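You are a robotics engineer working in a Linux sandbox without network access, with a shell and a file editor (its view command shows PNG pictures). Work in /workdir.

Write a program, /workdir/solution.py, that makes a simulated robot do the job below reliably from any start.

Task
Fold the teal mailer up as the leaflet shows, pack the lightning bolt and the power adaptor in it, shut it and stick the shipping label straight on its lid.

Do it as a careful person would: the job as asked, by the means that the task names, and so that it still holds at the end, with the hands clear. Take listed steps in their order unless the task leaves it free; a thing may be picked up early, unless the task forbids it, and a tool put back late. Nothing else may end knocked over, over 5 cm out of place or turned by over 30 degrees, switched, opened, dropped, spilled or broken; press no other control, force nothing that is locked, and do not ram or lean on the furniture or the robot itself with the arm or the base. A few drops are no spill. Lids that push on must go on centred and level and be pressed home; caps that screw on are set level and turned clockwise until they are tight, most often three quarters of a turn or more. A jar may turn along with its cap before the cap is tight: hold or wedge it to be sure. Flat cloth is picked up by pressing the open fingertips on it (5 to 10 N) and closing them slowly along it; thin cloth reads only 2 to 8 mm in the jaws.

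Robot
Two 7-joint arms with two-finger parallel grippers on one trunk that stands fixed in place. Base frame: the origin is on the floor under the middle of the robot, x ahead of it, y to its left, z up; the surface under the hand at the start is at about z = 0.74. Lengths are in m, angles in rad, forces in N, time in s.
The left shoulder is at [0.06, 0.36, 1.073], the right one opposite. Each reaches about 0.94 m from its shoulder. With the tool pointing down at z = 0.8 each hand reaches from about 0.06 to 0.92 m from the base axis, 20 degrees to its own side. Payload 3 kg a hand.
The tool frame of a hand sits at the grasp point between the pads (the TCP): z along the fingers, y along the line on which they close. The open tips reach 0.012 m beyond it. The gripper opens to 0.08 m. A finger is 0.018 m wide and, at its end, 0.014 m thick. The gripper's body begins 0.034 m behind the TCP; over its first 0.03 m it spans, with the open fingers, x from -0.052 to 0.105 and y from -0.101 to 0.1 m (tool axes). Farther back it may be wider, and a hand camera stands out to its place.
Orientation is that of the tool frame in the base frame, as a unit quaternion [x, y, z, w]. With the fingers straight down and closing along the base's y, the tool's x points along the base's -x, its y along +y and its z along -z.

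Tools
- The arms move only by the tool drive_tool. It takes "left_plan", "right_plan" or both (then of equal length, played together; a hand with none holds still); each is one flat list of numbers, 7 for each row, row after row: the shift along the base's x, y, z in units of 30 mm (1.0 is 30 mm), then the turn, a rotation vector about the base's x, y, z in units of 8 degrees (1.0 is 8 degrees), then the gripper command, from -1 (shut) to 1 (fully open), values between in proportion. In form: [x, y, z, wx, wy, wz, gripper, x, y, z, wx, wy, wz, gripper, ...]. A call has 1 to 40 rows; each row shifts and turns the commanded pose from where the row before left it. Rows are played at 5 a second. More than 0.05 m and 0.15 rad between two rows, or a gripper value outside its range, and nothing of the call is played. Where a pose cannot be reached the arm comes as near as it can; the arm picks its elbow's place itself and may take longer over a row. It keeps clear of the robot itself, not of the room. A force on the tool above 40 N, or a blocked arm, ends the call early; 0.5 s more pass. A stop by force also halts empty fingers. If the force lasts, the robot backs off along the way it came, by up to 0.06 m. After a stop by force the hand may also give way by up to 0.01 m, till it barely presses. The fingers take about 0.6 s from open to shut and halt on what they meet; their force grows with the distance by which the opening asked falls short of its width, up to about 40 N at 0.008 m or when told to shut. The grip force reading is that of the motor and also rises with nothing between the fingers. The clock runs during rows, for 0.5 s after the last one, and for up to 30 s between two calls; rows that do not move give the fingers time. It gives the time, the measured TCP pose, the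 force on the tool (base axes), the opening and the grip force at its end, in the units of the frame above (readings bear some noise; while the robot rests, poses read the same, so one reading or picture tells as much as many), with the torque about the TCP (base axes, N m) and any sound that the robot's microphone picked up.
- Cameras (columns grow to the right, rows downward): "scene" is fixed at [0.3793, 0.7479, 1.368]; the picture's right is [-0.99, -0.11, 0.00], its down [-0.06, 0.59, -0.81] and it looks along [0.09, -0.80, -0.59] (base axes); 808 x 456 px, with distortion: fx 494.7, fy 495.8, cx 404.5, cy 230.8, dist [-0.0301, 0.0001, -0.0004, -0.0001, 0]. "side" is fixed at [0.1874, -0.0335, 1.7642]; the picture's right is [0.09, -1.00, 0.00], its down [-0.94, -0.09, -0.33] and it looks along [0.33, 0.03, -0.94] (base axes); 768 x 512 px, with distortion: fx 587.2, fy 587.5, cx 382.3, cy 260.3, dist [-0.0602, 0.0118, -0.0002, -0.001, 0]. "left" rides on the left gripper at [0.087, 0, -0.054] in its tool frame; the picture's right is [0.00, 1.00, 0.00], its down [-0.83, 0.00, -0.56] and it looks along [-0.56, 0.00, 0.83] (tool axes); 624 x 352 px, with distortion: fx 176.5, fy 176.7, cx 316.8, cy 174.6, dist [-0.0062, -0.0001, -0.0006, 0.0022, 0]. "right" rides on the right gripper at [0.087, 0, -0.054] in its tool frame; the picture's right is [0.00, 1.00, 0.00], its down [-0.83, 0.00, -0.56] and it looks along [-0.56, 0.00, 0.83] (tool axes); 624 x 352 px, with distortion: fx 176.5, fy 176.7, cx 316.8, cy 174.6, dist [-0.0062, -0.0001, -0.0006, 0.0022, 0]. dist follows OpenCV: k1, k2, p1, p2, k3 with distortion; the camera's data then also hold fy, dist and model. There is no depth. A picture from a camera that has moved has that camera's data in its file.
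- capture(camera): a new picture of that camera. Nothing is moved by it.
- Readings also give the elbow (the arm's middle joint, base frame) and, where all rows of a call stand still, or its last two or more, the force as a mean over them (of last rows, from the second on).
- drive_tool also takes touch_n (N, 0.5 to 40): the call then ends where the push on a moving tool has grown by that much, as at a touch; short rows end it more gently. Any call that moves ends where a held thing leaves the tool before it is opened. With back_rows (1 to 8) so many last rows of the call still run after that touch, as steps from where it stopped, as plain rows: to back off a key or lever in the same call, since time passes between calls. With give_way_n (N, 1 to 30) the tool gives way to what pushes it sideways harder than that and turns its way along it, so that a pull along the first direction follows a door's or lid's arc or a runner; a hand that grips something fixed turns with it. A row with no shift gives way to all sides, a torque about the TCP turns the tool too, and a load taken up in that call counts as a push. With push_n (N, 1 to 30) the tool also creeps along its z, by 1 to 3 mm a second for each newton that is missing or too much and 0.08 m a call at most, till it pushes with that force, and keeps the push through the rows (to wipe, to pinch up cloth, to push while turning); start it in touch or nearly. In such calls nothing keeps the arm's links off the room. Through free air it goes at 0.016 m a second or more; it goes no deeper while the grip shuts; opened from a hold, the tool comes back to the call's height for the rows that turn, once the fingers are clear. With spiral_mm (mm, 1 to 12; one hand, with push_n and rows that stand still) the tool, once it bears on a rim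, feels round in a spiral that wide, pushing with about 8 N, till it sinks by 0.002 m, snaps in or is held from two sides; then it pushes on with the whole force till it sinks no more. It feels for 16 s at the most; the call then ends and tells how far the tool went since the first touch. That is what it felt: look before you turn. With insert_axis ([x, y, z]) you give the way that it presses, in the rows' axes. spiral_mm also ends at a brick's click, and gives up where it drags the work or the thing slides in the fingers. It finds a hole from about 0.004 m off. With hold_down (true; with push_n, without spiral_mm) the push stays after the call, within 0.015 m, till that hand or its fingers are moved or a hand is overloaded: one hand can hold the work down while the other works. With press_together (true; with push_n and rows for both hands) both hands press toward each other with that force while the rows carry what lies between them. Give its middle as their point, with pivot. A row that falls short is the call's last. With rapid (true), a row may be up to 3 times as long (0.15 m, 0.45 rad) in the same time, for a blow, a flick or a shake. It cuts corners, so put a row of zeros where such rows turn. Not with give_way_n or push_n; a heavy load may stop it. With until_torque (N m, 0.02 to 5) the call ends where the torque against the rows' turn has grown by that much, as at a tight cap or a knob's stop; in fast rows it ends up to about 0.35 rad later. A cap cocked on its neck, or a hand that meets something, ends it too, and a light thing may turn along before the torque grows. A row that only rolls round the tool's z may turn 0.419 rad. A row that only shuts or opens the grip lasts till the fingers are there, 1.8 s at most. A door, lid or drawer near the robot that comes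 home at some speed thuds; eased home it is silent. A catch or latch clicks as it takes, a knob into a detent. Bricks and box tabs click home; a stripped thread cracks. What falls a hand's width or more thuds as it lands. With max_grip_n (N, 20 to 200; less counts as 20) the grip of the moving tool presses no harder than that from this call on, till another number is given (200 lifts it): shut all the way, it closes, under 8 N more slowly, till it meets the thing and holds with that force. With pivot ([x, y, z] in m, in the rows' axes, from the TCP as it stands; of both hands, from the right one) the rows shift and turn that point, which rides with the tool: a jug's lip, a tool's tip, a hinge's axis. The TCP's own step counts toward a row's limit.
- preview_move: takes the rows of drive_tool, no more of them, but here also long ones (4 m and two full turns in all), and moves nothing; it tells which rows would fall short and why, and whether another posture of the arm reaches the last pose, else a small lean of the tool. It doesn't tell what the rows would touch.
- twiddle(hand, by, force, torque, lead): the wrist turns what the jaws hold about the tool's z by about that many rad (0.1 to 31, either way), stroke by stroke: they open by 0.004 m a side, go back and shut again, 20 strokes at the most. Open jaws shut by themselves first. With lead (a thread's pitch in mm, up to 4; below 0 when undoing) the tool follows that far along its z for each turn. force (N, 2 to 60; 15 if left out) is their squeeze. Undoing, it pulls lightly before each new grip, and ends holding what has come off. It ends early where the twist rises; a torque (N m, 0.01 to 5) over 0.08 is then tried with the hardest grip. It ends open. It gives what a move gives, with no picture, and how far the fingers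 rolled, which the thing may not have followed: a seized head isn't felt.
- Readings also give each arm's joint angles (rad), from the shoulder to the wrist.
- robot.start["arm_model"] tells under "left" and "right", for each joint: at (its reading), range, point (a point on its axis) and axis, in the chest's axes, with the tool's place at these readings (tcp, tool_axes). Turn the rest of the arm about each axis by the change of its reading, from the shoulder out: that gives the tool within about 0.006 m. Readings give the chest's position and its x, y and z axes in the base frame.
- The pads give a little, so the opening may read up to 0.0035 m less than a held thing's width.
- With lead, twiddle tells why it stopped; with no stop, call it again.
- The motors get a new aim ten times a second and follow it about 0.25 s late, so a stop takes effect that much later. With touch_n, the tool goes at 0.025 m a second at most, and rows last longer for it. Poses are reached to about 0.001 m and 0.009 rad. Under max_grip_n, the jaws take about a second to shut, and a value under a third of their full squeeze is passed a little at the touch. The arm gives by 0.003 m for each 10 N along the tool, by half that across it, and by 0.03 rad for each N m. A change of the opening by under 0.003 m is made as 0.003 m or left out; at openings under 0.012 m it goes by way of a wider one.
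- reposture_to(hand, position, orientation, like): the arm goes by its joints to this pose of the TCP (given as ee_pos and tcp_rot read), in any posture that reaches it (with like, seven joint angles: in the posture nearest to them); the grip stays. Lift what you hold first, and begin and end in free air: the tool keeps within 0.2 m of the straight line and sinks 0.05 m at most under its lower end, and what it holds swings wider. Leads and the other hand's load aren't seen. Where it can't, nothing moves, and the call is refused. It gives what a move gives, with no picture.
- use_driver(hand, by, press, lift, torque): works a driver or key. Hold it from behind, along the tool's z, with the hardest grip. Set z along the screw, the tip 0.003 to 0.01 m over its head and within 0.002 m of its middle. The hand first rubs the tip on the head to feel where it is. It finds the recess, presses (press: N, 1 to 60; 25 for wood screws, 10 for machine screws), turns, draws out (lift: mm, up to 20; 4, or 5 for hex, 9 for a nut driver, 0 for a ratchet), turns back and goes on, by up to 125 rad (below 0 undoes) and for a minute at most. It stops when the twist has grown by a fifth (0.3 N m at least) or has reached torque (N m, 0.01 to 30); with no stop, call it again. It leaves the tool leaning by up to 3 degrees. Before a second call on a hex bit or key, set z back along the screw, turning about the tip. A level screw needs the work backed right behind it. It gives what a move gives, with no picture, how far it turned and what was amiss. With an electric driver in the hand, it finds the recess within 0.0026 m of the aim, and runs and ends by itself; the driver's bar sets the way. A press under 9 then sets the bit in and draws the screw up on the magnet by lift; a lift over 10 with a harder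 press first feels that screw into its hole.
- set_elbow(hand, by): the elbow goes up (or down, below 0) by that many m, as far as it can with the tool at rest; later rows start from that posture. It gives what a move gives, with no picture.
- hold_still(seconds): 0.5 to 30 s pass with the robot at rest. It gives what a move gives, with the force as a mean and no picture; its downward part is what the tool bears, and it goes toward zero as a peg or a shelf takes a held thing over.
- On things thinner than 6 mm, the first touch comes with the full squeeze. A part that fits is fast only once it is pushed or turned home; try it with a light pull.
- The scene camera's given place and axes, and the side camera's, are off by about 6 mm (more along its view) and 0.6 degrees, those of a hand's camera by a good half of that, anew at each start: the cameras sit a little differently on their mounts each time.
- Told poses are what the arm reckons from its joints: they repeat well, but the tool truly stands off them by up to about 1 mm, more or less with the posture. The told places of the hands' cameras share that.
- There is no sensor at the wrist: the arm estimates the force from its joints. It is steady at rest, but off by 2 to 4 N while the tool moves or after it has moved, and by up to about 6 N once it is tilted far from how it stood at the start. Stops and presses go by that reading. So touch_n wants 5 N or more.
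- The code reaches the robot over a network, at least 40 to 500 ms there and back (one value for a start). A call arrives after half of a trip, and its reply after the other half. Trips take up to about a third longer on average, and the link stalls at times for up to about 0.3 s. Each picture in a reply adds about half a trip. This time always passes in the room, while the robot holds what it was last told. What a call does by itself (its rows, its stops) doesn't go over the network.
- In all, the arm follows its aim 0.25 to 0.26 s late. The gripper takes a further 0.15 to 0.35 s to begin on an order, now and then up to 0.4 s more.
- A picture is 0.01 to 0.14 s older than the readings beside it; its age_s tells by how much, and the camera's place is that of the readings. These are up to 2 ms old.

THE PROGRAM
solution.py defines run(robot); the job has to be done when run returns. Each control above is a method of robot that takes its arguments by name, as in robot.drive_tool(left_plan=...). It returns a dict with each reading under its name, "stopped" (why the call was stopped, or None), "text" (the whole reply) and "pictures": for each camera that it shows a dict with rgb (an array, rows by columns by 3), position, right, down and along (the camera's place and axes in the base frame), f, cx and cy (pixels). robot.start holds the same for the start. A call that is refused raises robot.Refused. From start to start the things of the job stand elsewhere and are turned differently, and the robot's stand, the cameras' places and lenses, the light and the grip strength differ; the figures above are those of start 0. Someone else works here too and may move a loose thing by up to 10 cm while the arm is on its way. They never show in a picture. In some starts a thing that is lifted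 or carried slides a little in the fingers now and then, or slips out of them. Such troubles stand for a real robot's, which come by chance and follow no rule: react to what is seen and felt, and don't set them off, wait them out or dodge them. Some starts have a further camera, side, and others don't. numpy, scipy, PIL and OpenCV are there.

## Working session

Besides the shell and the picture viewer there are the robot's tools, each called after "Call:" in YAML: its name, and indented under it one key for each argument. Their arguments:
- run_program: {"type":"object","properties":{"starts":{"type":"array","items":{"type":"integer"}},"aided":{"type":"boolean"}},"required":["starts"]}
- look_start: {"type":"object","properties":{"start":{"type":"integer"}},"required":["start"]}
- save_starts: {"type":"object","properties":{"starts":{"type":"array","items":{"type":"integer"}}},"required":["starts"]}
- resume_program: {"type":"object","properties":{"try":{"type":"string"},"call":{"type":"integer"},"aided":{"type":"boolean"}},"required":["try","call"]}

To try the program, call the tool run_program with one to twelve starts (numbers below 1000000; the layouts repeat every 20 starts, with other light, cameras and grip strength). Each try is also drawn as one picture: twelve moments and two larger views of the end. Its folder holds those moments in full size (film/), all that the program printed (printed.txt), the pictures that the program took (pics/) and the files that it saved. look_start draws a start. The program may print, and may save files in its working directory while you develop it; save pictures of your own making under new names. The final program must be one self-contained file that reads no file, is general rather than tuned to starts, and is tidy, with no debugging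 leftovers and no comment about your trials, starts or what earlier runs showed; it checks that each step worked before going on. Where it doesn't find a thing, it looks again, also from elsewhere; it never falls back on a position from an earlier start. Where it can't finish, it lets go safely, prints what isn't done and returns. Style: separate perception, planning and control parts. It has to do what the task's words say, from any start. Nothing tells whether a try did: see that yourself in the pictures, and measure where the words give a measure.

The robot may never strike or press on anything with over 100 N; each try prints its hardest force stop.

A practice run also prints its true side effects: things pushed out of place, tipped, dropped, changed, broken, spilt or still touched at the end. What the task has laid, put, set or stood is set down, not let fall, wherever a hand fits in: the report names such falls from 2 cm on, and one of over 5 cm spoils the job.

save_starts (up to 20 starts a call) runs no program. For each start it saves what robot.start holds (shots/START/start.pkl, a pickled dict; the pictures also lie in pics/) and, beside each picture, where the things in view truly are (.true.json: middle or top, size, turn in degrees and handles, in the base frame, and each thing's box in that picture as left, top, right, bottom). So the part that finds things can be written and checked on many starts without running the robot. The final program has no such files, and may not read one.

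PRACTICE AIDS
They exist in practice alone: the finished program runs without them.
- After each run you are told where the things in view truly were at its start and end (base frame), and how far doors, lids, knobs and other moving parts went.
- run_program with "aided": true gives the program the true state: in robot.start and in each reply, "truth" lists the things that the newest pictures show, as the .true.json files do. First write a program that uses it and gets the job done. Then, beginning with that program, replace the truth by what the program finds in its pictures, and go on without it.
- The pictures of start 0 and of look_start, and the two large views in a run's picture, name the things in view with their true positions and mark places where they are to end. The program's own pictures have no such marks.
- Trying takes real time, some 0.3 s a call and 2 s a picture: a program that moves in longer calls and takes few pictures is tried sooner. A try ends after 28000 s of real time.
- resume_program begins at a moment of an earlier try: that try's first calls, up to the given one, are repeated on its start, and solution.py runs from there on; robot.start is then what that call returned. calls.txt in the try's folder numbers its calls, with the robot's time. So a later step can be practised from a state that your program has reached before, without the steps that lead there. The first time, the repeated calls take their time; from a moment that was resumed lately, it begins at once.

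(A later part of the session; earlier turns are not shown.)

```bash
cd /workdir; sed -n 380,760p src/job.py
```

```text
        self.arms.go(hand, ramp(frame, 270, 140, 0, 35))
        view, = self.eyes.views(hand)
        dbg(self, f'ears {[view.shows("teal", unfolded_ear(frame, way)).mean().round(1) for way in (-1, 1)]}', hand)
        if any(view.shows("teal", unfolded_ear(frame, way)).mean() > 0.7 for way in (-1, 1)):
            raise Trouble("an ear has not stayed in")

    def roll_side(self, frame, fixed):
        """Tips the box to get under a side flap, rolls that over the ears and presses its tabs home."""
        arms, worker, holder = self.arms, HAND[frame.side], HAND[-frame.side]
        tipping = [wall_hold(frame, 0, roll, 95 if fixed else 141) for roll in np.linspace(0, 20 if fixed else 17, 7)]
        arms.go(worker, ramp(frame, 270, 140, 0, 35))
        arms.go(holder, *tipping)
        arms.go(worker, ramp(frame, 240, 60, 0, 35), ramp(frame, 190, 48, 0, 35), step=20)
        arms.go(holder, *tipping[::-1])
        raising = (175, 70, 0, 33), (160, 91, -30, 30), (139, 103, -70, 25), (119, 106, -90, 25), (97, 99, -90, 30)
        arms.go(worker, *[ramp(frame, *key) for key in raising], step=10)
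        dbg(self, 'raised', worker)
        rolling = ((161, 62, 30, 60), (161, 62, 30, 60), (142, 48, 35, 60), (133, 38, 35, 60), (112, 48, 26, 48),
                   (94, 50, 16, 46), (94, 32, 12, 40), (94, 27, 8, 26), (95, 27, 4, 17))
        ready = astride(frame, 97, 24.5, 0, 15)
        arms.go(worker, *[astride(frame, *key) for key in rolling], ready, ready, step=5, loose=True)
        dbg(self, 'rolled', worker)
        arms.clicks = 0
        for width in (8.4, 8.0, 8.8, 7.6, 8.4, 9.2) * 2:
            arms.press(worker, 22, 18, width)
            dbg(self, f'press {width}', worker)
            arms.press(worker, 22, 8, 15)
            dbg(self, 'open', worker)
            if arms.clicks:
                break
            arms.let_up(worker, 11)
            arms.go(worker, ready, step=2, loose=True)
        arms.press(worker, 27, 8, 22)
        arms.let_up(worker, 20)
        if arms.clicks:
            self.locked.add(frame.side)
        arms.go(worker, astride(frame, 105, 110, 0, 30), astride(frame, 200, 180, 0, 30))

    def make_side(self, side, site, then):
        worker, fixed = HAND[side], -side in self.locked
        path = [self.watching(worker), watch(side, site.origin, 230), *side_extremes(site.mirrored(side), fixed)]
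        self.arms.ready({worker: path}, self.attempt // 2, 85)
        self.take_front_wall(self.box.mirrored(side))
        frame = self.drag(site, side)
        if self.crease(worker + " outer") < 20:
            self.fold_ears(frame, fixed)
            self.check_ears(frame)
        self.roll_side(frame, fixed)
        self.leave_front_wall(self.drag(then, side))

    # ---- packing

    def holds(self, item):
        return abs(self.arms.measured("left").width - item.width) < 6

    def pick(self, item, goal):
        """Picks an item up with the left hand, in a posture that also suits the goal."""
        arms, hand = self.arms, "left"
        place = handy(item, self.places[item.name])
        arms.ready({hand: [watch(-1, self.sites.home.origin), over_item(item, place, 160, 70), item_grasp(item, place, 30, 70),
                           over_item(item, goal, 130, 0), item_grasp(item, goal, 6, 0)]}, self.attempt // 2)
        arms.go(hand, over_item(item, place, 160, 70))
        for height in (110, 40, 40, 40):
            arms.go(hand, over_item(item, place, height, 70))
            fit = best_fit(SHAPES[item.name], [state_of(place)], ON_TABLE, self.eyes.views(hand))
            dbg(self, f'hover {height}', est=(item.name, fit))
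            if fit["support"] < GLIMPSED:
                raise Trouble(f"the {item.name} is not where it was")
            shift = np.linalg.norm(place_of(fit).origin - place.origin)
            self.places[item.name] = place = handy(item, place_of(fit))
            if height == 40 and shift < 6:
                break
        arms.go(hand, over_item(item, place, 40, 70), 15.0, item_grasp(item, place, 30, 70), item_grasp(item, place, item.grip_z, 70))
        arms.grip(hand, 0)
        dbg(self, 'gripped', hand)
        if not self.holds(item):
            raise Trouble(f"the {item.name} is not between the jaws")

    @contextmanager
    def carrying(self, item, goal):
        """Picks an item up, and sets it back down if what follows goes wrong."""
        self.pick(item, goal)
        place = self.places[item.name]
        try:
            self.arms.go("left", 20.0, item_grasp(item, place, 30, 0), 45.0, over_item(item, place, 130, 0))
            yield
        except self.troubles:
            if self.holds(item) and self.arms.told["left"].width == 0:
                self.arms.move({"left": [raised(self.arms.told["left"], TABLE + 140)]})
                self.put_down(item, place)
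            raise

    def release(self, item, place, height):
        """Lowers the held item until the fingertips are at a height or it stands, and lets go."""
        arms, hand = self.arms, "left"
        arms.go(hand, item_grasp(item, place, height + 16, 0), step=12)
        arms.move({hand: [item_grasp(item, place, height, 0)]}, step=4, touch_n=7)
        dbg(self, 'low', hand)
        arms.grip(hand, item.width + 7)
        arms.go(hand, item_grasp(item, place, 30, item.width + 7), over_item(item, place, 80, item.width + 7), step=20)

    def put_down(self, item, place):
        self.arms.go("left", over_item(item, place, 130, 0), item_grasp(item, place, 30, 0))
        self.release(item, place, item.grip_z + 0.5)
        self.places[item.name] = place

    def slid(self, item, place):
        """How far the held item has slid from `place`, where it would be had it stayed put in the jaws."""
        fit = best_fit(SHAPES[item.name], [state_of(place)], {"x": 8.0, "y": 8.0, "z": 4.0, "yaw": 3.0}, self.eyes.views("left"))
        dbg(self, f'held {place_of(fit).origin - place.origin}', 'left', est=(item.name, fit))
        if not self.holds(item):
            raise Trouble(f"the {item.name} has slipped out")
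        return place_of(fit).origin - place.origin if fit["support"] > GLIMPSED else np.zeros(3)

    def spot(self, item):
        return Place(self.box.point((*item.spot, 0)), self.box.yaw + item.turn)

    def inside(self, place):
        return gap(place.origin[None], [(self.box, INSIDE)]) == 0

    def pack(self, item):
        arms, hand = self.arms, "left"

        def above(x, y, z, width=0):
            return shifted(item_grasp(item, self.spot(item), z, width), self.box.axes @ (x, y, 0))

        self.locate(item)
        if not self.inside(self.places[item.name]):
            self.stand_back()
            with self.carrying(item, self.spot(item)):
                arms.go(hand, above(-230, -70, 130))
                self.has_moved("right")
                arms.go(hand, above(0, -50, 130), 20.0, above(0, -25, 90), above(0, 0, 85))
                spot = self.spot(item)
                slid = self.slid(item, Place(spot.origin + (85 - item.grip_z) * UP, spot.yaw))
                goal = Place(spot.origin - (*slid[:2], 0), spot.yaw)
                arms.go(hand, item_grasp(item, goal, 80, 0))
                self.release(item, goal, 24.5)
            arms.go(hand, above(0, -25, 110, 70))
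            fit = best_fit(SHAPES[item.name], [{**state_of(spot), "z": TABLE + CARD}], ON_TABLE, self.eyes.views(hand))
            dbg(self, 'packed', hand, est=(item.name, fit))
            arms.go(hand, above(0, -50, 130, 70), above(-230, -70, 130, 70))
            if fit["support"] < 0.3 or not self.inside(place_of(fit)):
                raise Trouble(f"the {item.name} is not seen in the box")
        self.packed.add(item)

    # ---- shutting

    def hold_rim(self, frame):
        """Sets the hand opposite the frame's side just over the front wall's top edge."""
        holder = HAND[-frame.side]
        self.arms.go(holder, shifted(rim_press(frame, 100, 170), frame.axes @ (0, -20, 0)), rim_press(frame, 40))
        self.confirm()
        self.arms.go(holder, rim_press(frame, 4), step=10)

    def leave_rim(self, frame):
        holder = HAND[-frame.side]
        self.arms.let_up(holder, 11)
        self.arms.go(holder, rim_press(frame, 40), rim_press(frame, 70, 170))

    def crease_tuck(self):
        arms, frame, hand, holder = self.arms, self.box.mirrored(-1), "left", "right"
        first = self.crease("tuck")
        self.stand_back(left=ELBOW_UP)
        self.hold_rim(frame)
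        arms.go(hand, shifted(tuck_pinch(frame, first, 60, 130), 40 * UP), tuck_pinch(frame, first, 60, 40), 15.0, tuck_pinch(frame, first, 60))
        arms.pinch(hand, "the tuck flap")
        arms.hold_down(holder, 22)
        arms.go(hand, *[tuck_pinch(frame, tuck, 0) for tuck in np.linspace(first, 125, 27)[1:]])
        arms.wait(3)
        dbg(self, 'tuck', hand, holder)
        arms.go(hand, *[tuck_pinch(frame, tuck, 0) for tuck in range(120, 69, -5)])
        arms.grip(hand, 30)
        arms.go(hand, 10.0, tuck_pinch(frame, 70, 30, 40), 45.0, shifted(tuck_pinch(frame, 20, 30, 150), 40 * UP))
        self.leave_rim(frame)

    def crease_wing(self, side):
        arms, frame, hand, holder = self.arms, self.box.mirrored(side), HAND[side], HAND[-side]
        first = max(0.0, self.crease(hand + " wing"))
        around = wing_grasp(frame, first, -first, 60, back_off=28.5)
        self.hold_rim(frame)
        arms.go(hand, shifted(around, frame.axes @ (110, 0, 60)), 20.0, around)
        arms.pinch(hand, "the lid's wing")
        arms.hold_down(holder, 22)
        arms.go(hand, *[wing_grasp(frame, angle, -angle, 0) for angle in np.linspace(first, 60, 13)[1:]])
        arms.wait(3)
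        keys = (60, -58, 10), (64, -52, 20), (70, -44, 32), (78, -36, 42), (86, -28, 46), (98, -20, 46)
        arms.go(hand, *[wing_grasp(frame, *key) for key in keys], turn=4, loose=True)
        arms.wait(3)
        dbg(self, 'wing', hand, holder)
        away = wing_grasp(frame, 45, 0, 70)
        arms.go(hand, 10.0, wing_grasp(frame, 80, -10, 50), away, 45.0, shifted(away, frame.axes @ (130, 0, 60)), loose=True)
        self.leave_rim(frame)

    def overfold_wings(self):
        """Folds both wings flat against the lid at once, so that they spring back to about square."""
        frames = {hand: self.box.mirrored(side) for side, hand in HAND.items()}

        def both(path, **options):
            self.arms.go_both({hand: path(frame) for hand, frame in frames.items()}, **options)

        self.stand_back()
        both(lambda f: [shifted(wing_cage(f, 200, 28, 10), 40 * UP), wing_cage(f, 160, 28, 10)])
        self.confirm()
        both(lambda f: [wing_cage(f, 130, 28, 10), 6.0, wing_cage(f, 76, 28, 10)])
        both(lambda f: [wing_cage(f, *key) for key in ((64, 26), (58, 16), (57, 11), (57, 11))], step=2, loose=True)
        self.arms.wait(3)
        dbg(self, 'flat', 'left', 'right')
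        both(lambda f: [2.0, wing_cage(f, 60, 31), wing_cage(f, 76, 31, 4), 6.0, wing_cage(f, 110, 31, 10),
                        45.0, shifted(wing_cage(f, 200, 31, 10), 60 * UP)], loose=True)

    def shut_lid(self):
        arms, box = self.arms, self.box.mirrored(self.near_side())
        hand = HAND[box.side]
        self.stand_back()
        arms.go(HAND[-box.side], watch(-box.side, box.origin, 305))
        ready = corner_grasp(box, 0, 10)
        arms.go(hand, shifted(ready, box.axes @ (190, 20, 90)), shifted(ready, box.axes @ (0, 20, 50)))
        self.confirm()
        arms.go(hand, 15.0, ready, corner_grasp(box, 0))
        arms.go(hand, *[corner_grasp(box, stage) for stage in np.arange(0.25, 8.1, 0.25)], loose=True)
        dbg(self, 'tucked', hand)
        keys = (163, -6, 68), (169, -2, 68), (175, 3, 80), (182, 6, 80)
        arms.go(hand, *[lid_push(box, *key) for key in keys], step=2, turn=2, loose=True)
        dbg(self, 'down', hand)
        arms.go(hand, shifted(lid_push(box, *keys[-1]), 25 * UP), box.pose((0, -35, TOP_Z + 25), 0), 4.0, box.pose((0, -35, TOP_Z + 4), 0))
        arms.press(hand, 10, 10)
        dbg(self, 'pressed', hand)
        arms.let_up(hand, 30)

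    # ---- labelling

    def see_label(self, guess, spreads, *hands):
        fit = best_fit(SHAPES[LABEL], [state_of(guess)], spreads, self.eyes.views(*hands))
        dbg(self, f'label {guess.local(place_of(fit).origin)} {np.array([fit[k] for k in ("yaw", "pitch", "roll")])}', est=(LABEL, fit))
        return place_of(fit) if fit["support"] > SEEN else None

    def label_spot(self):
        return Place(self.box.point((23, 0, TOP_Z + MID)), self.box.yaw)

    def approach_label(self):
        """Brings the right hand before the label's free end, and returns the heading that it will hold it with."""
        arms, hand, spot, options = self.arms, "right", self.label_spot(), []
        for cost, heading in ((0, 0), (0.05, 180)):
            path = sum(label_ways(self.places[LABEL], spot, heading), [])
            options += [(rating - cost, heading, path[0], joints) for rating, joints in arms.reach[hand].postures(path, arms.joints(hand), 60)]
        _, heading, first, joints = sorted(options, key=lambda option: -option[0])[self.attempt // 2]
        dbg(self, f'label heading {heading} {_:.2f} {joints}')
        arms.bring({"left": (watch(-1, self.box.origin, 230), ELBOW_OUT), hand: (first, joints)})
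        for number in (1, 2):
            arms.go(hand, label_ways(self.places[LABEL], spot, heading).looking[number])
            seen = self.see_label(self.places[LABEL], ON_TABLE, hand)
            if seen is None:
                self.places[LABEL] = place_of(self.find(LABEL, {"z": TABLE + FEEDER_HEIGHT}))
                raise Trouble("the label is not where it was")
            self.places[LABEL] = seen
        return heading

    def take_label(self):
        """Peels the label off its feeder, and returns the heading that it is held with."""
        arms, hand, heading = self.arms, "right", self.approach_label()
        ways = label_ways(self.places[LABEL], self.label_spot(), heading)
        arms.go(hand, *ways.lifting, step=5.0)
        dbg(self, 'at label', hand)
        for _ in range(2):
            if arms.grip(hand, 0) < 2.5:
                break
            dbg(self, 'TROUBLE crumpled', hand)
            arms.grip(hand, 14)
            arms.move({hand: [shifted(backed(arms.told[hand], 3), 2 * UP)]}, loose=True)
        dbg(self, 'pinched', hand)
        arms.grip(hand, 0)
        arms.move({hand: ways.peeling}, step=5.0, loose=True)
        if self.see_label(self.places[LABEL], {"x": 3.0, "y": 3.0, "yaw": 2.0}, hand) is not None:
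            raise Trouble("the label is still on its feeder")
        return heading

    def stick_label(self):
        """Lays the label on from its far end. The left hand pins it, or the glue would hold it to a finger."""
        arms, hand, helper = self.arms, "right", "left"
        heading = self.take_label()
        self.has_moved(helper)
        spot = Place(self.label_spot().point((0, -3, 0)), self.box.yaw)
        ways = label_ways(self.places[LABEL], spot, heading)
        arms.move({hand: ways.over[:1]}, loose=True)
        held = Place(ways.over[0].pos + (TIP + 30) * ways.over[0].rot[:, 2], spot.yaw, pitch=-44)
        dbg(self, f'HELD {self.see_label(held, {"x": 8.0, "y": 8.0, "z": 8.0, "yaw": 6.0, "pitch": 8.0, "roll": 3.0}, helper) and 1} {held.local(np.array(TRUTH[LABEL]["centre"]) * 1000) if TRUTH else 0} {TRUTH.get(LABEL, {}).get("tilt")} {TRUTH.get(LABEL, {}).get("yaw")}', hand)
        arms.move({hand: [10.0, ways.over[1], 2.0, *ways.laying]}, loose=True)
        dbg(self, 'laid', hand)
        arms.go(helper, label_dab(spot, -100, 60, 160), label_dab(spot, 0, 45, 60), 10.0, label_dab(spot, 0, 38, 4))
        arms.hold_down(helper, 10)
        dbg(self, 'pinned', hand, helper)
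        self.labelled = True
        arms.go(hand, *ways.leaving[:-1], 30.0, ways.leaving[-1], step=2, loose=True)
        arms.let_up(helper, 12)
        arms.go(helper, label_dab(spot, 0, 45, 60), label_dab(spot, -100, 60, 160))
        arms.go(hand, spot.pose((170, -40, 150), heading, (0, -15)))

    def smooth_label(self):
        """Presses the label on all over."""
        arms, hand, spot = self.arms, HAND[self.near_side()], self.label_spot()
        spot = self.see_label(spot, ON_TABLE)
        if spot is None:
            raise Trouble("the label is not seen on the lid")
        spot = spot.mirrored(SIDE[hand])
        arms.go_both({HAND[-spot.side]: [watch(-spot.side, spot.origin, 305)], hand: [spot.pose((0, 34, 60), 0)]})
        for y in (32, 11, -11, -32):
            for x in (-16, 16):
                arms.go(hand, spot.pose((x, y, 8), 0), 3.0, spot.pose((x, y, 1), 0))
                arms.press(hand, 8, 6)
                dbg(self, 'dab', hand)
                arms.let_up(hand, 12)
        self.smoothed = True

    # ---- the whole

    def steps(self):
        def reached(**least):
            return lambda: all(self.crease(name.replace("_", " ")) >= angle for name, angle in least.items())

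        def side(number, *sites):
            name = HAND[number]
            return Step(f"rolling the {name} side", lambda: self.make_side(number, *(getattr(self.sites, site) for site in sites)),
                        {**rolled(name), "front": 88.0, "back": 88.0},
                        lambda: number in self.locked and self.crease(name + " outer") > 75)

        def packing(item):
            return Step(f"packing the {item.name}", lambda: self.pack(item), {}, lambda: item in self.packed)

        def wing(number):
            name = HAND[number] + " wing"
            return Step(f"creasing the {name}", lambda: self.crease_wing(number), {name: 54.0}, lambda: self.crease(name) > 40)

        return [
            Step("finding the things", self.survey, None, lambda: self.sites),
            Step("making room", self.clear_site, {}, lambda: not self.in_the_way()),
            Step("sliding the sheet clear", self.slide_sheet, {}, lambda: np.linalg.norm(self.sheet_site().origin - self.box.origin) < 15),
            Step("raising the front wall", self.raise_front, {"front": 60.0}, reached(front=45)),
            Step("raising the back wall", self.begin_back, {"back": 57.0, "front": 60.0}, reached(back=45)),
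            Step("standing the walls up", self.overfold_walls, {"front": 82.0, "back": 79.0}, reached(front=75, back=73)),
            side(-1, "left", "left"), side(1, "right", "home"), packing(BOLT), packing(ADAPTOR),
            Step("creasing the tuck flap", self.crease_tuck, {"tuck": 67.0}, reached(tuck=55)),
            wing(-1), wing(1),
            Step("squaring the wings", self.overfold_wings, {"left wing": 92.0, "right wing": 92.0}, reached(left_wing=80, right_wing=80)),
            Step("shutting the lid", self.shut_lid, {"lid": 90.0, "tuck": 89.0}, reached(lid=78)),
            Step("laying the label on", self.stick_label, {}, lambda: self.labelled),
            Step("pressing the label on", self.smooth_label, {}, lambda: self.smoothed),
        ]

    def guarded(self, name, act):
        """Tells whether an action ran through. If it did not, the hands let go."""
        try:
            act()
            return True
        except self.troubles as trouble:
            print(f"Trouble in {name}: {trouble}")
            dbg(self, f'TROUBLE {trouble}', 'left', 'right')
            self.arms.withdraw()
            return False

    def perform(self, step):
        """Tries a step until it is seen to be done, and tells whether it is."""
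        for self.attempt in range(ATTEMPTS):
            if step.done():
                return True
            dbg(self, f'==== {step.name} {self.attempt}')
            self.guarded(step.name, step.act)
            if step.expect is not None and not any(self.guarded("looking", lambda: self.look(step.expect)) for _ in range(2)):
                return False
        return step.done()
```

```bash
cd /workdir; cat src/plan.py
```

```text
# ======================================================================================
# Planning: the poses of each step, in the frame of the thing that is worked on.
# A frame's side names the hand on its +x side.
# ======================================================================================

CARRY = 260.0     # how high the sheet's floor hangs while its back crease is begun
SLOPE = -16.0     # how that floor slopes
HANGING = 34.0    # the front crease's angle under the sheet's weight
HELD = 85.0       # the front wall's angle in the hand that holds the box by it
STANDING = 89.0   # the back wall's angle once the sides hold it
NAIL = np.array([-HALF_FINGER, 0, TIP])   # the edge of the shut fingertips, away from the camera

# Rectangles (x0, x1, y0, y1) that the card and the hands need, lower than the goods are tall or than the feeder is.
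SHEET = [(-227, 227, -58, 58), (-141, 141, -120, 120), (-135, 135, 120, 222), (-78, 78, 222, 285)]
FRONT_LOW = [(-95, 95, -200, -110)]
FRONT_TALL = [(-75, 130, -170, -90), (5, 50, -245, -90), (-65, 105, -205, -90)]
FLAPS = [(-230, 230, -85, 60), (-150, 150, -160, 200)]
LEFT_LOW = [(-345, 230, -125, 135)]
RIGHT_LOW = [(-200, 345, -125, 135)]
RIGHT_TALL = [(-400, 400, -40, 20), (-330, 330, -125, 120), (-275, 275, -200, 220)]
BOX_TALL = [(-140, 140, -120, 120)]
INSIDE = [(-75, 75, -48, 48)]

Sites = namedtuple("Sites", "laying left right home")


def watch(side, over, out=185.0, height=330.0, lean=22.0):
    """Beside a point on the table, with the camera looking down and across."""
    return Place((*over[:2], TABLE), -90, side).pose((out, 0, height), 0, (lean, 0), 0, tip=(0, 0, 0))


def lookout(side, number=0):
    """High over the table, with the camera looking down and ahead."""
    x, y = ((390, 230), (520, 400), (580, 160))[number]
    return Pose(np.array([x, -side * y, TABLE + 350]), attitude(180), 0.0)


def stopover(side):
    """In free air and far from the arm's limits."""
    return Pose(np.array([560.0, -side * 330.0, TABLE + 350]), attitude(MIDDLE_HEADING[HAND[side]]), 0.0)


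def aside(side, of):
    return Pose(np.array([420.0, of[1] - side * 480.0, TABLE + 340]), attitude(-side * 90), 0.0)


# ---- room to work

def grid(place, rectangles, pitch=15.0):
    """Points that cover rectangles of a frame."""
    def span(low, high):
        return np.linspace(low, high, 2 + int((high - low) / pitch))

    return place.point([(x, y, 0) for x0, x1, y0, y1 in rectangles for x in span(x0, x1) for y in span(y0, y1)])


def outskirts(item, margin):
    x, y = np.array(item.size) / 2 + margin
    return -x, x, -y, y


def footprint(item, place, margin=0.0):
    return grid(place, [outskirts(item, margin)], 10.0)


def gap(points, zones):
    """The least distance from points to zones, each a frame and its rectangles."""
    return min(np.hypot(x - np.clip(x, x0, x1), y - np.clip(y, y0, y1)).min()
               for place, rectangles in zones for x, y in [place.local(points)[:, :2].T] for x0, x1, y0, y1 in rectangles)


def choose_sites(edge, label):
    """Where to work on the mailer: square to the robot, on the table, and just clear of the feeder."""
    def clear(x, rectangles):
        places = [Place((x, 10 + y, TABLE), -90) for y in sorted(range(-250, 290, 10), key=abs)]
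        return max(places, key=lambda place: min(gap(feeder, [(place, rectangles)]), 12))

    feeder, x = grid(label, FEEDER), max(475, edge + 75)
    return Sites(clear(min(x, edge + 215), FLAPS), clear(x, FLAPS), clear(x, RIGHT_TALL), clear(x, BOX_TALL))


def room_for_front(sheet, label, edge):
    """The nearest place for the flat sheet at which a hand has room to get at its front edge."""
    def rearmost(place):
        return grid(place, SHEET, 60)[:, 0].max()

    feeder = grid(label, FEEDER)
    for shift in sorted(((x, y, 0) for x in range(-60, 41, 10) for y in range(-200, 201, 10)), key=np.linalg.norm):
        place = Place(sheet.origin + shift, sheet.yaw)
        on_table = place.origin[0] >= min(sheet.origin[0], edge + 200) and rearmost(place) <= max(edge + 465, rearmost(sheet))
        if on_table and gap(feeder, [(place, FRONT_TALL + SHEET * any(shift))]) > 8:
            return place
    return sheet


def busy_zones(sites, sheet):
    """Where the goods must not lie."""
    return [(sheet, FRONT_LOW + SHEET), (sites.laying, FLAPS), (sites.left, LEFT_LOW), (sites.right, RIGHT_LOW)]


def waiting_places(item, zones, box):
    """Places for an item outside the zones, each with the points that have to be bare table; the roomiest and nearest first."""
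    spots = sorted(((x, y, TABLE) for x in range(340, 800, 20) for y in range(100, 600, 20)),
                   key=lambda spot: np.linalg.norm(spot - box.point((-300, 170, 0))))
    places = [Place(spot, yaw) for spot in spots if gap(np.array([spot]), zones) > 25 for yaw in (0, -45, -90, 45)]
    for margin in (30, 20, 11):
        yield from ((place, footprint(item, place, margin)) for place in places if gap(footprint(item, place), zones) > margin - 5)


# ---- the front and back walls

def sheet_hold(frame, z, pull=0.0):
    """One open finger on the sheet's floor."""
    lean = toward(100, 24)
    return frame.pose((0, 24 - pull, z), 100, lean, 40, corner(100, lean, -UP))


def edge_push(frame, y, z):
    """The shut fingertips against the front wall's free edge."""
    return frame.pose((28, y, z), -90, tip=NAIL)


def behind_front(frame, edge, angle):
    """The shut fingertips behind the front wall, whose free edge lay at y = `edge` and which now stands at `angle`.

    At low angles they rise faster than that edge does, or it would jam against them."""
    back = np.interp(angle, (50, 100), (0, 15))
    below = np.interp(angle, (20, 55, 90), (16, 7, 10))
    slope = max(angle, 90 - back)
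    y = edge + WALL * (1 - cos(angle)) + below * cos(slope) - MID * sin(angle)
    return frame.pose((28, y, MID + WALL * sin(angle) - below * sin(slope)), -90, (0, -back), tip=NAIL)


def wall_pinch(frame, grasp, angle, width, radius=48.0):
    """The jaws astride the front wall, which stands at `angle`. A grasp is a place along the wall and a heading."""
    point = (grasp[0], -HALF_DEPTH - radius * cos(angle), MID + radius * sin(angle))
    return frame.pose(point, grasp[1], (0, angle - 90), width, tip=(0, 0, 0))


def carry_path(start, grasp, angle, end):
    """Lifts the sheet by its front wall and swings it round to hang in the frame `end`."""
    first, last = wall_pinch(start, grasp, angle, 0), wall_pinch(end, grasp, HANGING, 0)
    turn = wrap(end.yaw - start.yaw)
    path = [first, shifted(first, 60 * UP)]
    for t in np.linspace(0, 1, 2 + int(abs(turn) / 10)):
        frame = Place(start.origin, start.yaw + turn * t, start.side)
        rot = wall_pinch(frame, grasp, angle + (HANGING - SLOPE - angle) * t, 0).rot
        path.append(Pose(np.array([*(first.pos + (last.pos - first.pos) * t)[:2], TABLE + 340 - 20 * t]), rot, 0.0))
    return path + [last]


def wing_pinch(frame, angle, width, out=0.0):
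    """The jaws on a lid wing from the side, with the back crease at `angle`."""
    point = on_panel({"back": angle}, "lid", 116 + out, 193)
    return frame.pose(point, 270 + angle, (90, 0), width, tip=(0, 0, 0))


def flap_hold(frame, z):
    """Both open fingers on a side flap."""
    return frame.pose((203, 0, z), 0, width=80)


def rear(frame, x, y, z, lean):
    return frame.pose((x, y, z), 90, (0, lean))


def wall_push(frame, way, angle, radius=48.0):
    """The shut fingertips on the outside of the back (way 1) or front (way -1) wall, which stands at `angle`."""
    lean = np.interp(angle, (90, 130), (30, 15)) if way > 0 else 0.0
    off = MID + HALF_FINGER * abs(sin(angle + lean))
    y = HALF_DEPTH + radius * cos(angle) + off * sin(angle)
    return frame.pose((30, way * y, MID + radius * sin(angle) - off * cos(angle)), way * 90, (0, way * lean))


# ---- the ears and the side walls

def wall_hold(frame, width, roll=0.0, edge=141.0):
    """The jaws astride the front wall near its -x end, with the box tipped by `roll` about the line x = -edge."""
    edge = np.array([-edge, 0, 0])
    point = np.array([-64, -HALF_DEPTH - 52 * cos(HELD), MID + 52 * sin(HELD)])
    tipped = spin([0, -roll, 0])
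    rot = tipped @ spin([90 - HELD, 0, 0]) @ attitude(180, (-26, 0))
    return frame.pose(edge + tipped @ (point - edge), *heading_and_lean(rot), width, tip=(0, 0, 0))


def ear_push(frame, way, angle, heading, lean, wall, reach=40.0, z=38.0):
    """One open finger on the outside of the back (way 1) or front (way -1) ear, which stands at `angle`."""
    outward = np.array([sin(angle), way * cos(angle), 0])
    along = np.array([cos(angle), -way * sin(angle), 0])
    hinge = np.array([EAR_X, way * (HALF_DEPTH + z * cos(wall)), z])
    facing = np.clip(-4 * outward @ attitude(heading, lean), -1, 1)
    tip = np.array([facing[0] * HALF_FINGER, way * (80 + FINGER) / 2 + facing[1] * FINGER / 2, TIP])
    return frame.pose(hinge + reach * along + MID * outward, heading, lean, 80, tip)


def back_ear_push(frame, angle, fixed):
    """The hand rolls and leans to get past the lid's wing. The ear pulls its wall in and then out, unless that is `fixed`."""
    keys = np.array([(0, -18, 37, -14, 84, 43), (15, -25, 36, -20, 90, 43), (30, -55, 26, -28, 93, 43),
                     (50, -75, 20, -30, 94, 43), (70, -90, 12, -29, 92, 43), (90, -100, 8, -26, 84, 42),
                     (115, -102, 2, -19, 74, 33), (150, -102, 0, -10, 64, 35)])
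    heading, lean_x, lean_y, wall, reach = (np.interp(angle, keys[:, 0], column) for column in keys.T[1:])
    if not fixed:
        return ear_push(frame, 1, angle, heading, (lean_x, lean_y), wall, reach, z=36.0)
    lean_y = min(lean_y, -25) if angle > 50 else lean_y
    return ear_push(frame, 1, angle, heading, (lean_x, lean_y), 88, min(reach, 40), np.interp(angle, (50, 90), (36, 41)))


def back_ear_pinch(frame, wall, width, lift=0.0):
    point = on_panel({"back": wall, "right back ear": 90}, "right back ear", EAR_X + 40, HALF_DEPTH + 44)
    return frame.pose(point + lift * UP, -90, (0, 70 - wall), width, tip=(0, 0, 0))


def unfolded_ear(frame, way):
    """Points on the back (way 1) or front (way -1) ear, if that has sprung back out."""
    return frame.point([(EAR_X + reach, way * HALF_DEPTH, z) for reach in (28, 34, 40) for z in (25, 35, 45)])


def ramp(frame, x, z, heading, lean):
    """The shut fingers as a ramp under the side flap."""
    return frame.pose((x, -8, z), heading, (lean, 0), 0, corner(heading, (lean, 0), (-1, 0, 0)))


def astride(frame, x, z, lean, width):
    """The jaws astride the side wall, placed by the end of the outer finger's pad."""
    return frame.pose((x, np.interp(lean, (8, 26), (4, -8)), z), -90, (lean, 0), width, (0, -width / 2, TIP))


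def side_extremes(frame, fixed):
    """The poses of a side's making that ask the most of the arm."""
    return [*(ear_push(frame, -1, angle, 0, (0, 0), HELD) for angle in (-18, 146)),
            *(back_ear_push(frame, angle, fixed) for angle in (0, 30, 70, 150)),
            ramp(frame, 190, 48, 0, 35), ramp(frame, 97, 99, -90, 30), astride(frame, 133, 38, 35, 60), astride(frame, 97, 24.5, 0, 15)]


# ---- the goods

def item_grasp(item, place, z, width):
    return place.pose((0, 0, z), item.heading, toward(item.heading, 6), width)


def over_item(item, place, z, width):
    """Higher up, the hand keeps farther ahead of things near its shoulder, or the elbow would fold shut."""
    return shifted(item_grasp(item, place, z, width), (max(0, 400 - place.origin[0]) * max(0, z - 30) / 90, 0, 0))


def handy(item, place):
    """An item looks the same turned half round; this is the way that suits the left wrist."""
    return place if abs(wrap(place.yaw + item.heading - 130)) <= 90 else Place(place.origin, place.yaw + 180)


# ---- the lid

def lid_angles(lid, **more):
    """The crease angles of a box whose lid stands at `lid` to the floor."""
    return {"back": STANDING, "lid": lid - STANDING, **{name.replace("_", " "): angle for name, angle in more.items()}}


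def rim_press(frame, above, out=0.0):
    """One open finger on the front wall's top edge, toward its -x end."""
    return frame.pose((-50 - out, -HALF_DEPTH - 1, TOP_Z + above), 180, width=80, tip=(0, (80 + FINGER) / 2, TIP))


def tuck_pinch(frame, tuck, width, out=0.0, lid=92.0):
    """The jaws on the tuck flap from the side."""
    point = on_panel(lid_angles(lid, tuck=tuck), "tuck", 66 + out, LID_END + 45)
    rot = spin([lid - 90 + tuck, 0, 0]) @ attitude(180, (np.interp(tuck, (70, 110), (80, 87)), 0))
    return frame.pose(point, *heading_and_lean(rot), width, tip=(0, 0, 0))


def wing_grasp(frame, wing, heading, width, back_off=0.0, lid=90.0):
    """The tip of the outer finger's pad on the outside of a lid wing."""
    point = on_panel(lid_angles(lid, right_wing=wing), "right wing", WING_X + 33, 187, -MID - back_off)
    return frame.pose(point, heading, toward(heading, 45), width, (-HALF_FINGER, -max(width, CARD) / 2, TIP))


def wing_cage(frame, x, front, gap=0.0):
    """From the side: one finger `gap` behind the lid, the other with its tip at `x`, and `front` before the lid."""
    width = front + MID + gap
    return frame.pose(on_panel(lid_angles(93), "lid", x, 194, front), 180, (80, 0), width, (0, -width / 2, TIP))


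def corner_grasp(frame, stage, off=0.0):
    """From above, the jaws across the crease between lid and tuck flap. The stages fold both until the flap is in."""
    keys = np.array([(92, 67, 12, 45), (105, 69, 24, 44), (118, 72, 42, 42), (128, 80, 56, 40), (132, 90, 63, 40),
                     (135, 100, 68, 40), (140, 113, 72, 40), (148, 114, 72, 39), (157, 114, 72, 37)])
    lid, tuck, on_lid, on_tuck = (np.interp(stage, range(len(keys)), column) for column in keys.T)
    angles = lid_angles(lid, tuck=tuck)
    back = on_panel(angles, "lid", 0, LID_END - on_lid, -MID - off)
    front = on_panel(angles, "tuck", 0, LID_END + on_tuck, -MID - off)
    chord = front - back
    return frame.pose((back + front) / 2, 0, (0, np.degrees(np.arctan2(chord[2], -chord[1]))), np.linalg.norm(chord))


def lid_push(frame, lid, lean, width):
    """The hind finger on the lid, with the other one ahead of it in the air."""
    point = on_panel(lid_angles(lid), "lid", 0, LID_END - 72, -MID)
    return frame.pose(point, 0, (0, lean), width, (0, -width / 2, TIP))


# ---- the label

LabelWays = namedtuple("LabelWays", "looking lifting peeling over laying leaving")


def label_ways(feeder, spot, heading):
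    """The right hand's paths, all from the label's -y end, with the fingertips at (y, z).

    The lower finger lifts the free end before the jaws shut, which would otherwise crumple it."""
    def path(frame, width, *points):
        return [frame.pose((0, y, z), heading, (0, -50), width) for y, z in points]

    return LabelWays(path(feeder, 26, (50, 200), (15, 120), (-18, 45)),
                     path(feeder, 26, (-38, 26), (-45, 10), (-28, -3.5), (-28, 4), (-24.5, 12)),
                     path(feeder, 0, (-20, 28), (-8, 53), (0, 78), (15, 120)),
                     path(spot, 0, (-8, 110), (-8, 62)),
                     path(spot, 0, (-8, 54), (-12, 48), (-19, 36), (-24, 24), (-26, 17)),
                     path(spot, 10, (-24, 21), (-44, 21), (-64, 25), (-70, 60)))


def label_dab(frame, x, y, z):
    """The shut fingertips on the label, with the wrist leaning out of the other hand's way."""
    return frame.pose((x, y, z), 90, (0, 24), 0, NAIL * (-1, 1, 1))


# ---- the arms' postures

ELBOW_OUT = np.array([-1.3, 1.35, 1.9, 2.4, -1.0, 1.3, -0.5])    # leaves room between the arms
ELBOW_UP = np.array([0.5, 0.2, 0.2, 2.3, 0.0, 0.8, -0.8])
ELBOW_WIDE = np.array([-0.9, 1.0, 2.0, 2.8, -1.7, 1.5, 0.5])     # lets the tool lean toward the trunk, close to it


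class Reach:
    """One arm's kinematics, to choose a posture from which it can follow a path."""

    def __init__(self, start, hand):
        model = start["arm_model"][hand]
        chest = np.array(start["chest position"]) * 1000
        self.hand = hand
        self.at = np.array(model["at"])
        self.low, self.high = np.array(model["range"]).T
        self.points = np.array(model["point"]) * 1000 + chest
        self.axes = np.array(model["axis"]) / np.linalg.norm(model["axis"], axis=1, keepdims=True)
        self.tcp = np.array(model["tcp"]) * 1000 + chest
        self.tool = np.array(model["tool_axes"]).T

    def forward(self, joints):
        """The tool's place and axes, each joint's place, and the Jacobian."""
        rot, shift, points, axes = np.eye(3), np.zeros(3), [], []
        for point, axis, angle in zip(self.points, self.axes, np.degrees(joints - self.at)):
            points.append(rot @ point + shift)
            axes.append(rot @ axis)
            turn = spin(axis * angle)
            rot, shift = rot @ turn, rot @ (point - turn @ point) + shift
        pos = rot @ self.tcp + shift
        return pos, rot @ self.tool, np.array(points), np.hstack([np.cross(axes, (pos - points) / 300), axes]).T

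    def solve(self, pose, joints):
        """The joints nearest to the given ones that reach a pose, and their ease: below 0 if they miss it."""
        for _ in range(25):
            pos, rot, _, jacobian = self.forward(joints)
            error = np.r_[(pose.pos - pos) / 300, Rotation.from_matrix(pose.rot @ rot.T).as_rotvec()]
            if np.abs(error).max() < 2e-3:
                room = np.clip(np.minimum(joints - self.low, self.high - joints) / 0.4, 0, 1)
                return joints, np.linalg.svd(jacobian * room, compute_uv=False)[-1]
            change = jacobian.T @ np.linalg.solve(jacobian @ jacobian.T + 1e-3 * np.eye(6), error)
            joints = np.clip(joints + change / max(1, np.abs(change).max() / 0.3), self.low, self.high)
        return joints, -np.abs(error).max()

    def unfolded(self, pose, joints):
        """A pose and its joints, moved out from the shoulder if the elbow is nearly folded shut there."""
        outward = (pose.pos - self.points[0]) * (1, 1, 0)
        for _ in range(8):
            if joints[3] > 2.7:
                pose = shifted(pose, outward * 15 / np.linalg.norm(outward))
                joints = self.solve(pose, joints)[0]
        return pose, joints

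    def swivel(self, joints):
        """How far the elbow stands out from straight up, round the line from shoulder to wrist."""
        points = self.forward(joints)[2]
        line = (points[4] - points[0]) / np.linalg.norm(points[4] - points[0])
        up, elbow = UP - line * line[2], points[3] - points[0]
        return np.degrees(np.arctan2(SIDE[self.hand] * elbow @ np.cross(line, up), elbow @ up))

    def follow(self, path, joints):
        """The joints at a path's end, and the least ease on the way. An elbow turned in or down counts against it."""
        least = np.inf
        for pose in stepped(self.hand, path, 50.0, 12.0):
            joints, ease = self.solve(pose, joints)
            least = min(least, ease - 0.01 * max(0, abs(self.swivel(joints) - 45) - 65))
            if least < -0.05:
                break
        return joints, least

    def postures(self, path, present, swivel=75.0):
        """Ratings and joints at a path's first pose, the best for following that path first."""
        scattered = np.random.default_rng(0).uniform(self.low, self.high, (60, 7)) * (0.8, 0.8, 0.8, 0, 0.8, 0.6, 0.8)
        rated = []
        for seed in (present, ELBOW_OUT, ELBOW_UP, ELBOW_WIDE, *(scattered + (0, 0, 0, 2.3, 0, 0, 0))):
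            joints, ease = self.solve(path[0], seed)
            if ease > 0.05 and all(np.abs(joints - other).max() > 0.25 for _, other in rated):
                rating = min(self.follow(path, joints)[1], 0.2) - 0.001 * abs(self.swivel(joints) - swivel)
                rated.append((rating + 0.03 * (seed is present), joints))
        return sorted(rated, key=lambda pair: -pair[0])
```

```bash
cd /workdir; cat src/ctl.py src/dev.py src/main.py src/m1.py; cat tools/rv.py
```

```text
# ======================================================================================
# Control: the arms
# ======================================================================================

class Trouble(Exception):
    """A step did not go as planned."""


class Arms:
    """Plays lists of poses, and keeps the pose that each hand was last told."""

    def __init__(self, robot):
        self.robot = robot
        self.reply = robot.start
        self.reach = {hand: Reach(robot.start, hand) for hand in SIDE}
        self.told = {hand: self.measured(hand) for hand in SIDE}
        self.clicks = 0

    def measured(self, hand):
        return Pose(np.array(self.reply[hand + "_ee_pos"]) * 1000,
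                    Rotation.from_quat(self.reply[hand + "_tcp_rot"]).as_matrix(),
                    min(self.reply[hand + "_grip_width"] * 1000, 80.0))

    def force(self, hand):
        return np.array(self.reply[hand + "_contact_force"])

    def joints(self, hand):
        return np.array(self.reply[hand + "_joint angles"])

    def settle(self, hand):
        """Takes the measured pose for the told one, after a call that chose its own way."""
        self.told[hand] = opened(self.measured(hand), self.told[hand].width)

    def astray(self, hand):
        there, told = self.measured(hand), self.told[hand]
        return np.linalg.norm(there.pos - told.pos) > 14 or Rotation.from_matrix(there.rot @ told.rot.T).magnitude() > 0.1

    @staticmethod
    def rows(poses):
        rows = []
        for a, b in zip(poses, poses[1:]):
            turn = np.degrees(Rotation.from_matrix(b.rot @ a.rot.T).as_rotvec())
            rows += [*(b.pos - a.pos) / 30, *turn / 8, np.clip(b.width / 40 - 1, -1, 1)]
        return [float(value) for value in rows]

    def move(self, paths, step=45.0, turn=7.5, loose=False, **options):
        """Plays a path for one hand or for both, and returns why it did not get to the end, or None.

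        With `loose`, the jaws only guide the work, so the path goes on when they lose touch with it."""
        tracks = {hand: stepped(hand, [self.told[hand], *path], step, turn) for hand, path in paths.items()}
        count = max(len(track) for track in tracks.values())
        for track in tracks.values():
            track += [track[-1]] * (count - len(track))
        done = 0
        while done < count - 1:
            parts = {hand: [self.told[hand]] + track[done + 1:done + 41] for hand, track in tracks.items()}
            self.reply = self.robot.drive_tool(**{hand + "_plan": self.rows(part) for hand, part in parts.items()}, **options)
            text, stopped = self.reply["text"], self.reply["stopped"]
            self.clicks += sum(line.count("click") for line in text.splitlines() if "heard" in line)
            self.told.update({hand: part[-1] for hand, part in parts.items()})
            if not stopped and "push_n" not in options and any(map(self.astray, parts)):
                stopped = "a hand fell short of its pose"
            for hand in parts:
                if stopped or "push_n" in options or hand + " hand out of reach" in text:
                    self.settle(hand)
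            row = re.search(r"row (\d+).*left the tool", stopped or "")
            if stopped and not (loose and row):
                return stopped
            done += max(1, int(row.group(1)) - 1) if stopped else 40
        return None

    def go_both(self, paths, **options):
        """Plays paths that have to run through."""
        stopped = self.move(paths, **options)
        if stopped:
            raise Trouble(stopped.split(";")[0])

    def go(self, hand, *path, **options):
        self.go_both({hand: path}, **options)

    def wait(self, seconds):
        self.reply = self.robot.hold_still(seconds=seconds)

    def fly(self, hand, pose, joints):
        """Goes to a pose by the joints, and tells whether there was a way."""
        try:
            self.reply = self.robot.reposture_to(hand=hand, position=(pose.pos / 1000).tolist(), like=joints.tolist(),
                                                 orientation=Rotation.from_matrix(pose.rot).as_quat().tolist())
        except self.robot.Refused:
            return False
        self.settle(hand)
        return True

    def bring(self, goals, slack=0.4):
        """Takes hands to poses high in the air, each into the posture nearest to the joints given with it."""
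        paths, flights = {}, {}
        for hand, (pose, like) in goals.items():
            reach, here = self.reach[hand], self.told[hand]
            wanted = reach.solve(pose, like)[0]
            path = [raised(here, TABLE + 260), pose]
            joints, ease = reach.follow([here, *path], self.joints(hand))
            if ease < 0.05 or np.abs(joints - wanted).max() > slack:
                path, flights[hand] = [opened(raised(here, TABLE + 320), pose.width)], reach.unfolded(pose, wanted)
            paths[hand] = path
        self.move(paths)
        for hand, flight in flights.items():
            if not self.fly(hand, *flight):
                self.move({hand: [stopover(SIDE[hand])]})
                if not self.fly(hand, *flight) and self.fly(hand, stopover(SIDE[hand]), ELBOW_UP):
                    self.fly(hand, *flight)
        short = {hand: [pose] for hand, (pose, _) in goals.items() if np.linalg.norm(self.told[hand].pos - pose.pos) > 10}
        if short:
            self.go_both(short)

    def ready(self, paths, choice=0, swivel=75.0):
        """Brings hands to the starts of their paths, in postures from which they can follow them."""
        goals = {}
        for hand, path in paths.items():
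            rated = self.reach[hand].postures(path, self.joints(hand), swivel)
            if not rated:
                raise Trouble(f"the {hand} arm cannot get there")
            good = [joints for rating, joints in rated if rating > 0] or [rated[0][1]]
            goals[hand] = path[0], good[choice % len(good)]
        self.bring(goals, 0.15)

    def swing_elbow(self, hand, like):
        """Moves the elbow toward a posture while the tool stays where it is."""
        reach, joints = self.reach[hand], self.joints(hand)
        wanted = reach.solve(self.told[hand], np.r_[like[:6], joints[6]])[0]
        rise = reach.forward(wanted)[2][3, 2] - reach.forward(joints)[2][3, 2]
        if abs(rise) > 25:
            self.reply = self.robot.set_elbow(hand=hand, by=float(rise) / 1000)

    def grip(self, hand, width):
        """Sets the opening, and returns what it then reads."""
        self.move({hand: [opened(self.told[hand], width)] * 2})
        return self.measured(hand).width

    def pinch(self, hand, what):
        if not 1.5 < self.grip(hand, 0) < 5:
            raise Trouble(what + " is not between the jaws")

    def let_go(self, hand, width, stroke):
        """Opens the jaws from a standing wall. Card may cling to a pad, so a short stroke strips it off."""
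        self.grip(hand, 12)
        self.move({hand: [shifted(self.told[hand], stroke), self.told[hand]]}, step=3.0, loose=True)
        self.grip(hand, width)

    def touch(self, hand, by):
        """Feels along `by`, and tells whether the tool met something."""
        return bool(self.move({hand: [shifted(self.told[hand], by)]}, step=1.0, touch_n=5))

    def press(self, hand, force, rows=6, width=None):
        """Pushes along the tool with a steady force, while the jaws go to `width`."""
        pose = self.told[hand] if width is None else opened(self.told[hand], width)
        self.move({hand: [pose] * rows}, push_n=force, loose=True)

    def hold_down(self, hand, force=18.0):
        """From just above the work, presses it onto the table until the hand is moved again."""
        for _ in range(3):
            stopped = self.move({hand: [self.told[hand]] * 8}, push_n=force, hold_down=True, insert_axis=[0, 0, -1])
            if not stopped and self.force(hand)[2] > force / 2:
                return
        raise Trouble(f"the {hand} hand finds nothing to press on")

    def let_up(self, hand, by=25.0):
        self.move({hand: [shifted(self.told[hand], by * UP)] * 2}, step=6.0, loose=True)
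        self.settle(hand)

    def withdraw(self):
        """Lets go with both hands, and draws them back the way they point."""
        for hand in SIDE:
            self.settle(hand)
        for hand in SIDE:
            if self.told[hand].pos[2] < TABLE + 250:
                self.move({hand: [opened(backed(self.told[hand], 2), min(80, self.measured(hand).width + 12))] * 4}, loose=True)
                self.move({hand: [backed(self.told[hand], 30), 40.0, backed(self.told[hand], 100)]}, step=10, loose=True)



np.set_printoptions(precision=1, suppress=True, linewidth=250)
import pickle, time, traceback
NAMES={'front wall':'front','back wall':'back','lid':'lid','tuck flap':'tuck'}
for _s in('left','right'): NAMES.update({f'{_s} front ear':f'{_s} front ear',f'{_s} back ear':f'{_s} back ear',f'{_s} outer wall':f'{_s} outer',f'{_s} wall top':f'{_s} top',f'{_s} inner wall':f'{_s} inner',f'{_s} lid wing':f'{_s} wing'})
TRUTH={}; LOG=[]; FITS=[]
def take(r):
    for t in r.get('truth',[]): TRUTH[t['name'].replace('teal mailer ','')]=t
def true_angles(): return {v:TRUTH[k]['now'] for k,v in NAMES.items() if k in TRUTH}
def short(A): return ' '.join(f"{''.join(w[0] for w in n.split())}={v:.0f}" for n,v in sorted(A.items()) if abs(v)>1.5 and n in PANELS and not(n.endswith(('top','inner','outer','ear')) and abs(v-90)<4))
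def dbg(job,name,*hands,est=None):
    name=str(name); a=job.arms; B=job.box if 'yaw' in job.mailer else Place([0,0,0],0); out=f"{a.reply['clock']:.0f} #{len(LOG)} {name}:"
    for h in hands:
        p=a.measured(h); out+=f" {h[0]}{B.local(p.pos)} w{p.width:.1f} F{a.force(h)@B.axes} J{a.joints(h)}"
    m=TRUTH.get('teal mailer')
    if m and hands and not est: out+=f" box{B.local(np.array(m['centre'])*1000).round()} {m['yaw']:.0f}/{m['tilt']}"
    out+=''.join(' <'+l[:40]+'>' for l in a.reply['text'].split('\n') if 'heard' in l)
    if est:
        n,s=est; t=TRUTH.get(n); FITS.append((len(LOG),name,n,dict(s),dict(TRUTH))); out+=f" sup {s['support']:.2f}"
        if 'yaw' in s:
            out+=f" at({s['x']:.0f},{s['y']:.0f},{s['yaw']:.0f})"
            if t:
                d=wrap(s['yaw']-t['yaw']); d=d if n==MAILER else (d+90)%180-90
                out+=f" err({s['x']-t['centre'][0]*1000:.1f},{s['y']-t['centre'][1]*1000:.1f},{d:.1f})"
            if n==MAILER: out+=' EST '+short(s)+' TRUE'
    if hands and not est or est and est[0]==MAILER: out+=' '+short(true_angles())
    open('dbg.txt','a').write(out+'\n')
    if name.startswith('===='): STATES.append((len(LOG)-1,name,{k:v for k,v in vars(job).items() if k not in('arms','eyes','troubles')},job.eyes.mounts)); STATES[-1]=pickle.dumps(plain(STATES[-1]))
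STATES=[]
def plain(x):
    if isinstance(x,Place): return ('Place',list(map(float,x.origin)),x.yaw)
    if isinstance(x,Item): return x.name
    if isinstance(x,dict): return {k:plain(v) for k,v in x.items()}
    if isinstance(x,(list,tuple,set,np.ndarray)): return [plain(v) for v in x]
    return round(float(x),3) if isinstance(x,(float,np.floating)) else x
class Spy:
    def __init__(s,robot): s.robot=robot; LOG.append(('start',{},{x:v for x,v in robot.start.items() if x not in('pictures','truth')})); take(robot.start)
    def __getattr__(s,n):
        f=getattr(s.robot,n)
        if not callable(f) or n in('Refused',): return f
        def g(**k):
            t=time.time(); r=f(**k); take(r); LOG.append((n,k,{'real':time.time()-t,**{x:v for x,v in r.items() if x not in('pictures','truth')}})); return r
        return g
def restore(job,S):
    _,_,V,M=S; P=lambda p:Place(p[1],p[2])
    job.mailer=V['mailer']; job.places={k:P(p) for k,p in V['places'].items()}; job.packed={i for i in ITEMS if i.name in V['packed']}; job.locked=set(V['locked'])
    job.labelled=V['labelled']; job.edge=V['edge']; job.sites=Sites(*map(P,V['sites']))
    for h in SIDE: job.eyes.mounts[h][:]=M[h]
def run(robot):
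    job=Job(Spy(robot))
    try:
        steps=job.steps()
        if RESUME: restore(job,RESUME); steps=steps[[s.name for s in steps].index(RESUME[1][5:-2]):]
        for step in steps[:COUNT]:
            if not job.perform(step): print('NOT DONE',step.name); dbg(job,'NOT DONE '+step.name); break
        dbg(job,'end','left','right')
    except Exception: print("CRASH"); dbg(job,"CRASH "+traceback.format_exc()[-400:])
    finally:
        pickle.dump(LOG,open('log.pkl','wb')); pickle.dump((FITS,STATES,job.eyes.mounts),open('fits.pkl','wb'))


def run(robot):
    job = Job(robot)
    steps = job.steps()
    while steps and job.perform(steps[0]):
        steps.pop(0)
    if steps:
        job.guarded("standing clear", job.overview)
        print("Not done: " + "; ".join(step.name for step in steps) + ".")
    else:
        print("The mailer is folded, packed, shut and labelled.")
RESUME=None; COUNT=99
import sys,pickle,glob,json
from PIL import Image
sys.path.insert(0,'/workdir/tools')
from lk import sheet
for f in('geo','card','see','plan'): exec(open(f'/workdir/src/{f}.py').read())
np.set_printoptions(precision=1,suppress=True,linewidth=200)
src=open('/workdir/tools/vis.py').read(); exec(src[src.index('NAMES='):src.index('def calib')])
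class Run:
    def __init__(s,name):
        s.d=sorted(glob.glob('/workdir/runs/'+name+'*'))[0]; s.log=pickle.load(open(s.d+'/log.pkl','rb')); s.fits,st,s.M=pickle.load(open(s.d+'/fits.pkl','rb')); s.states=[pickle.loads(x) for x in st]
        s.caps=[i for i,l in enumerate(s.log) if l[0]=='capture']; s.files=sorted(f for f in glob.glob(s.d+'/pics/*.png') if not f.split('/')[-1].startswith('000'))
    def view(s,i):
        f=s.files[s.caps.index(i)]; p=json.load(open(f[:-3]+'json')); p['rgb']=np.array(Image.open(f).convert('RGB')); return View(p,s.M[s.log[i][1]['camera']])
    def before(s,n,k=2): return [s.view(i) for i in [c for c in s.caps if c<n][-k:]]
def img(v): return np.clip(v.rgb,0,255).astype(np.uint8)
```

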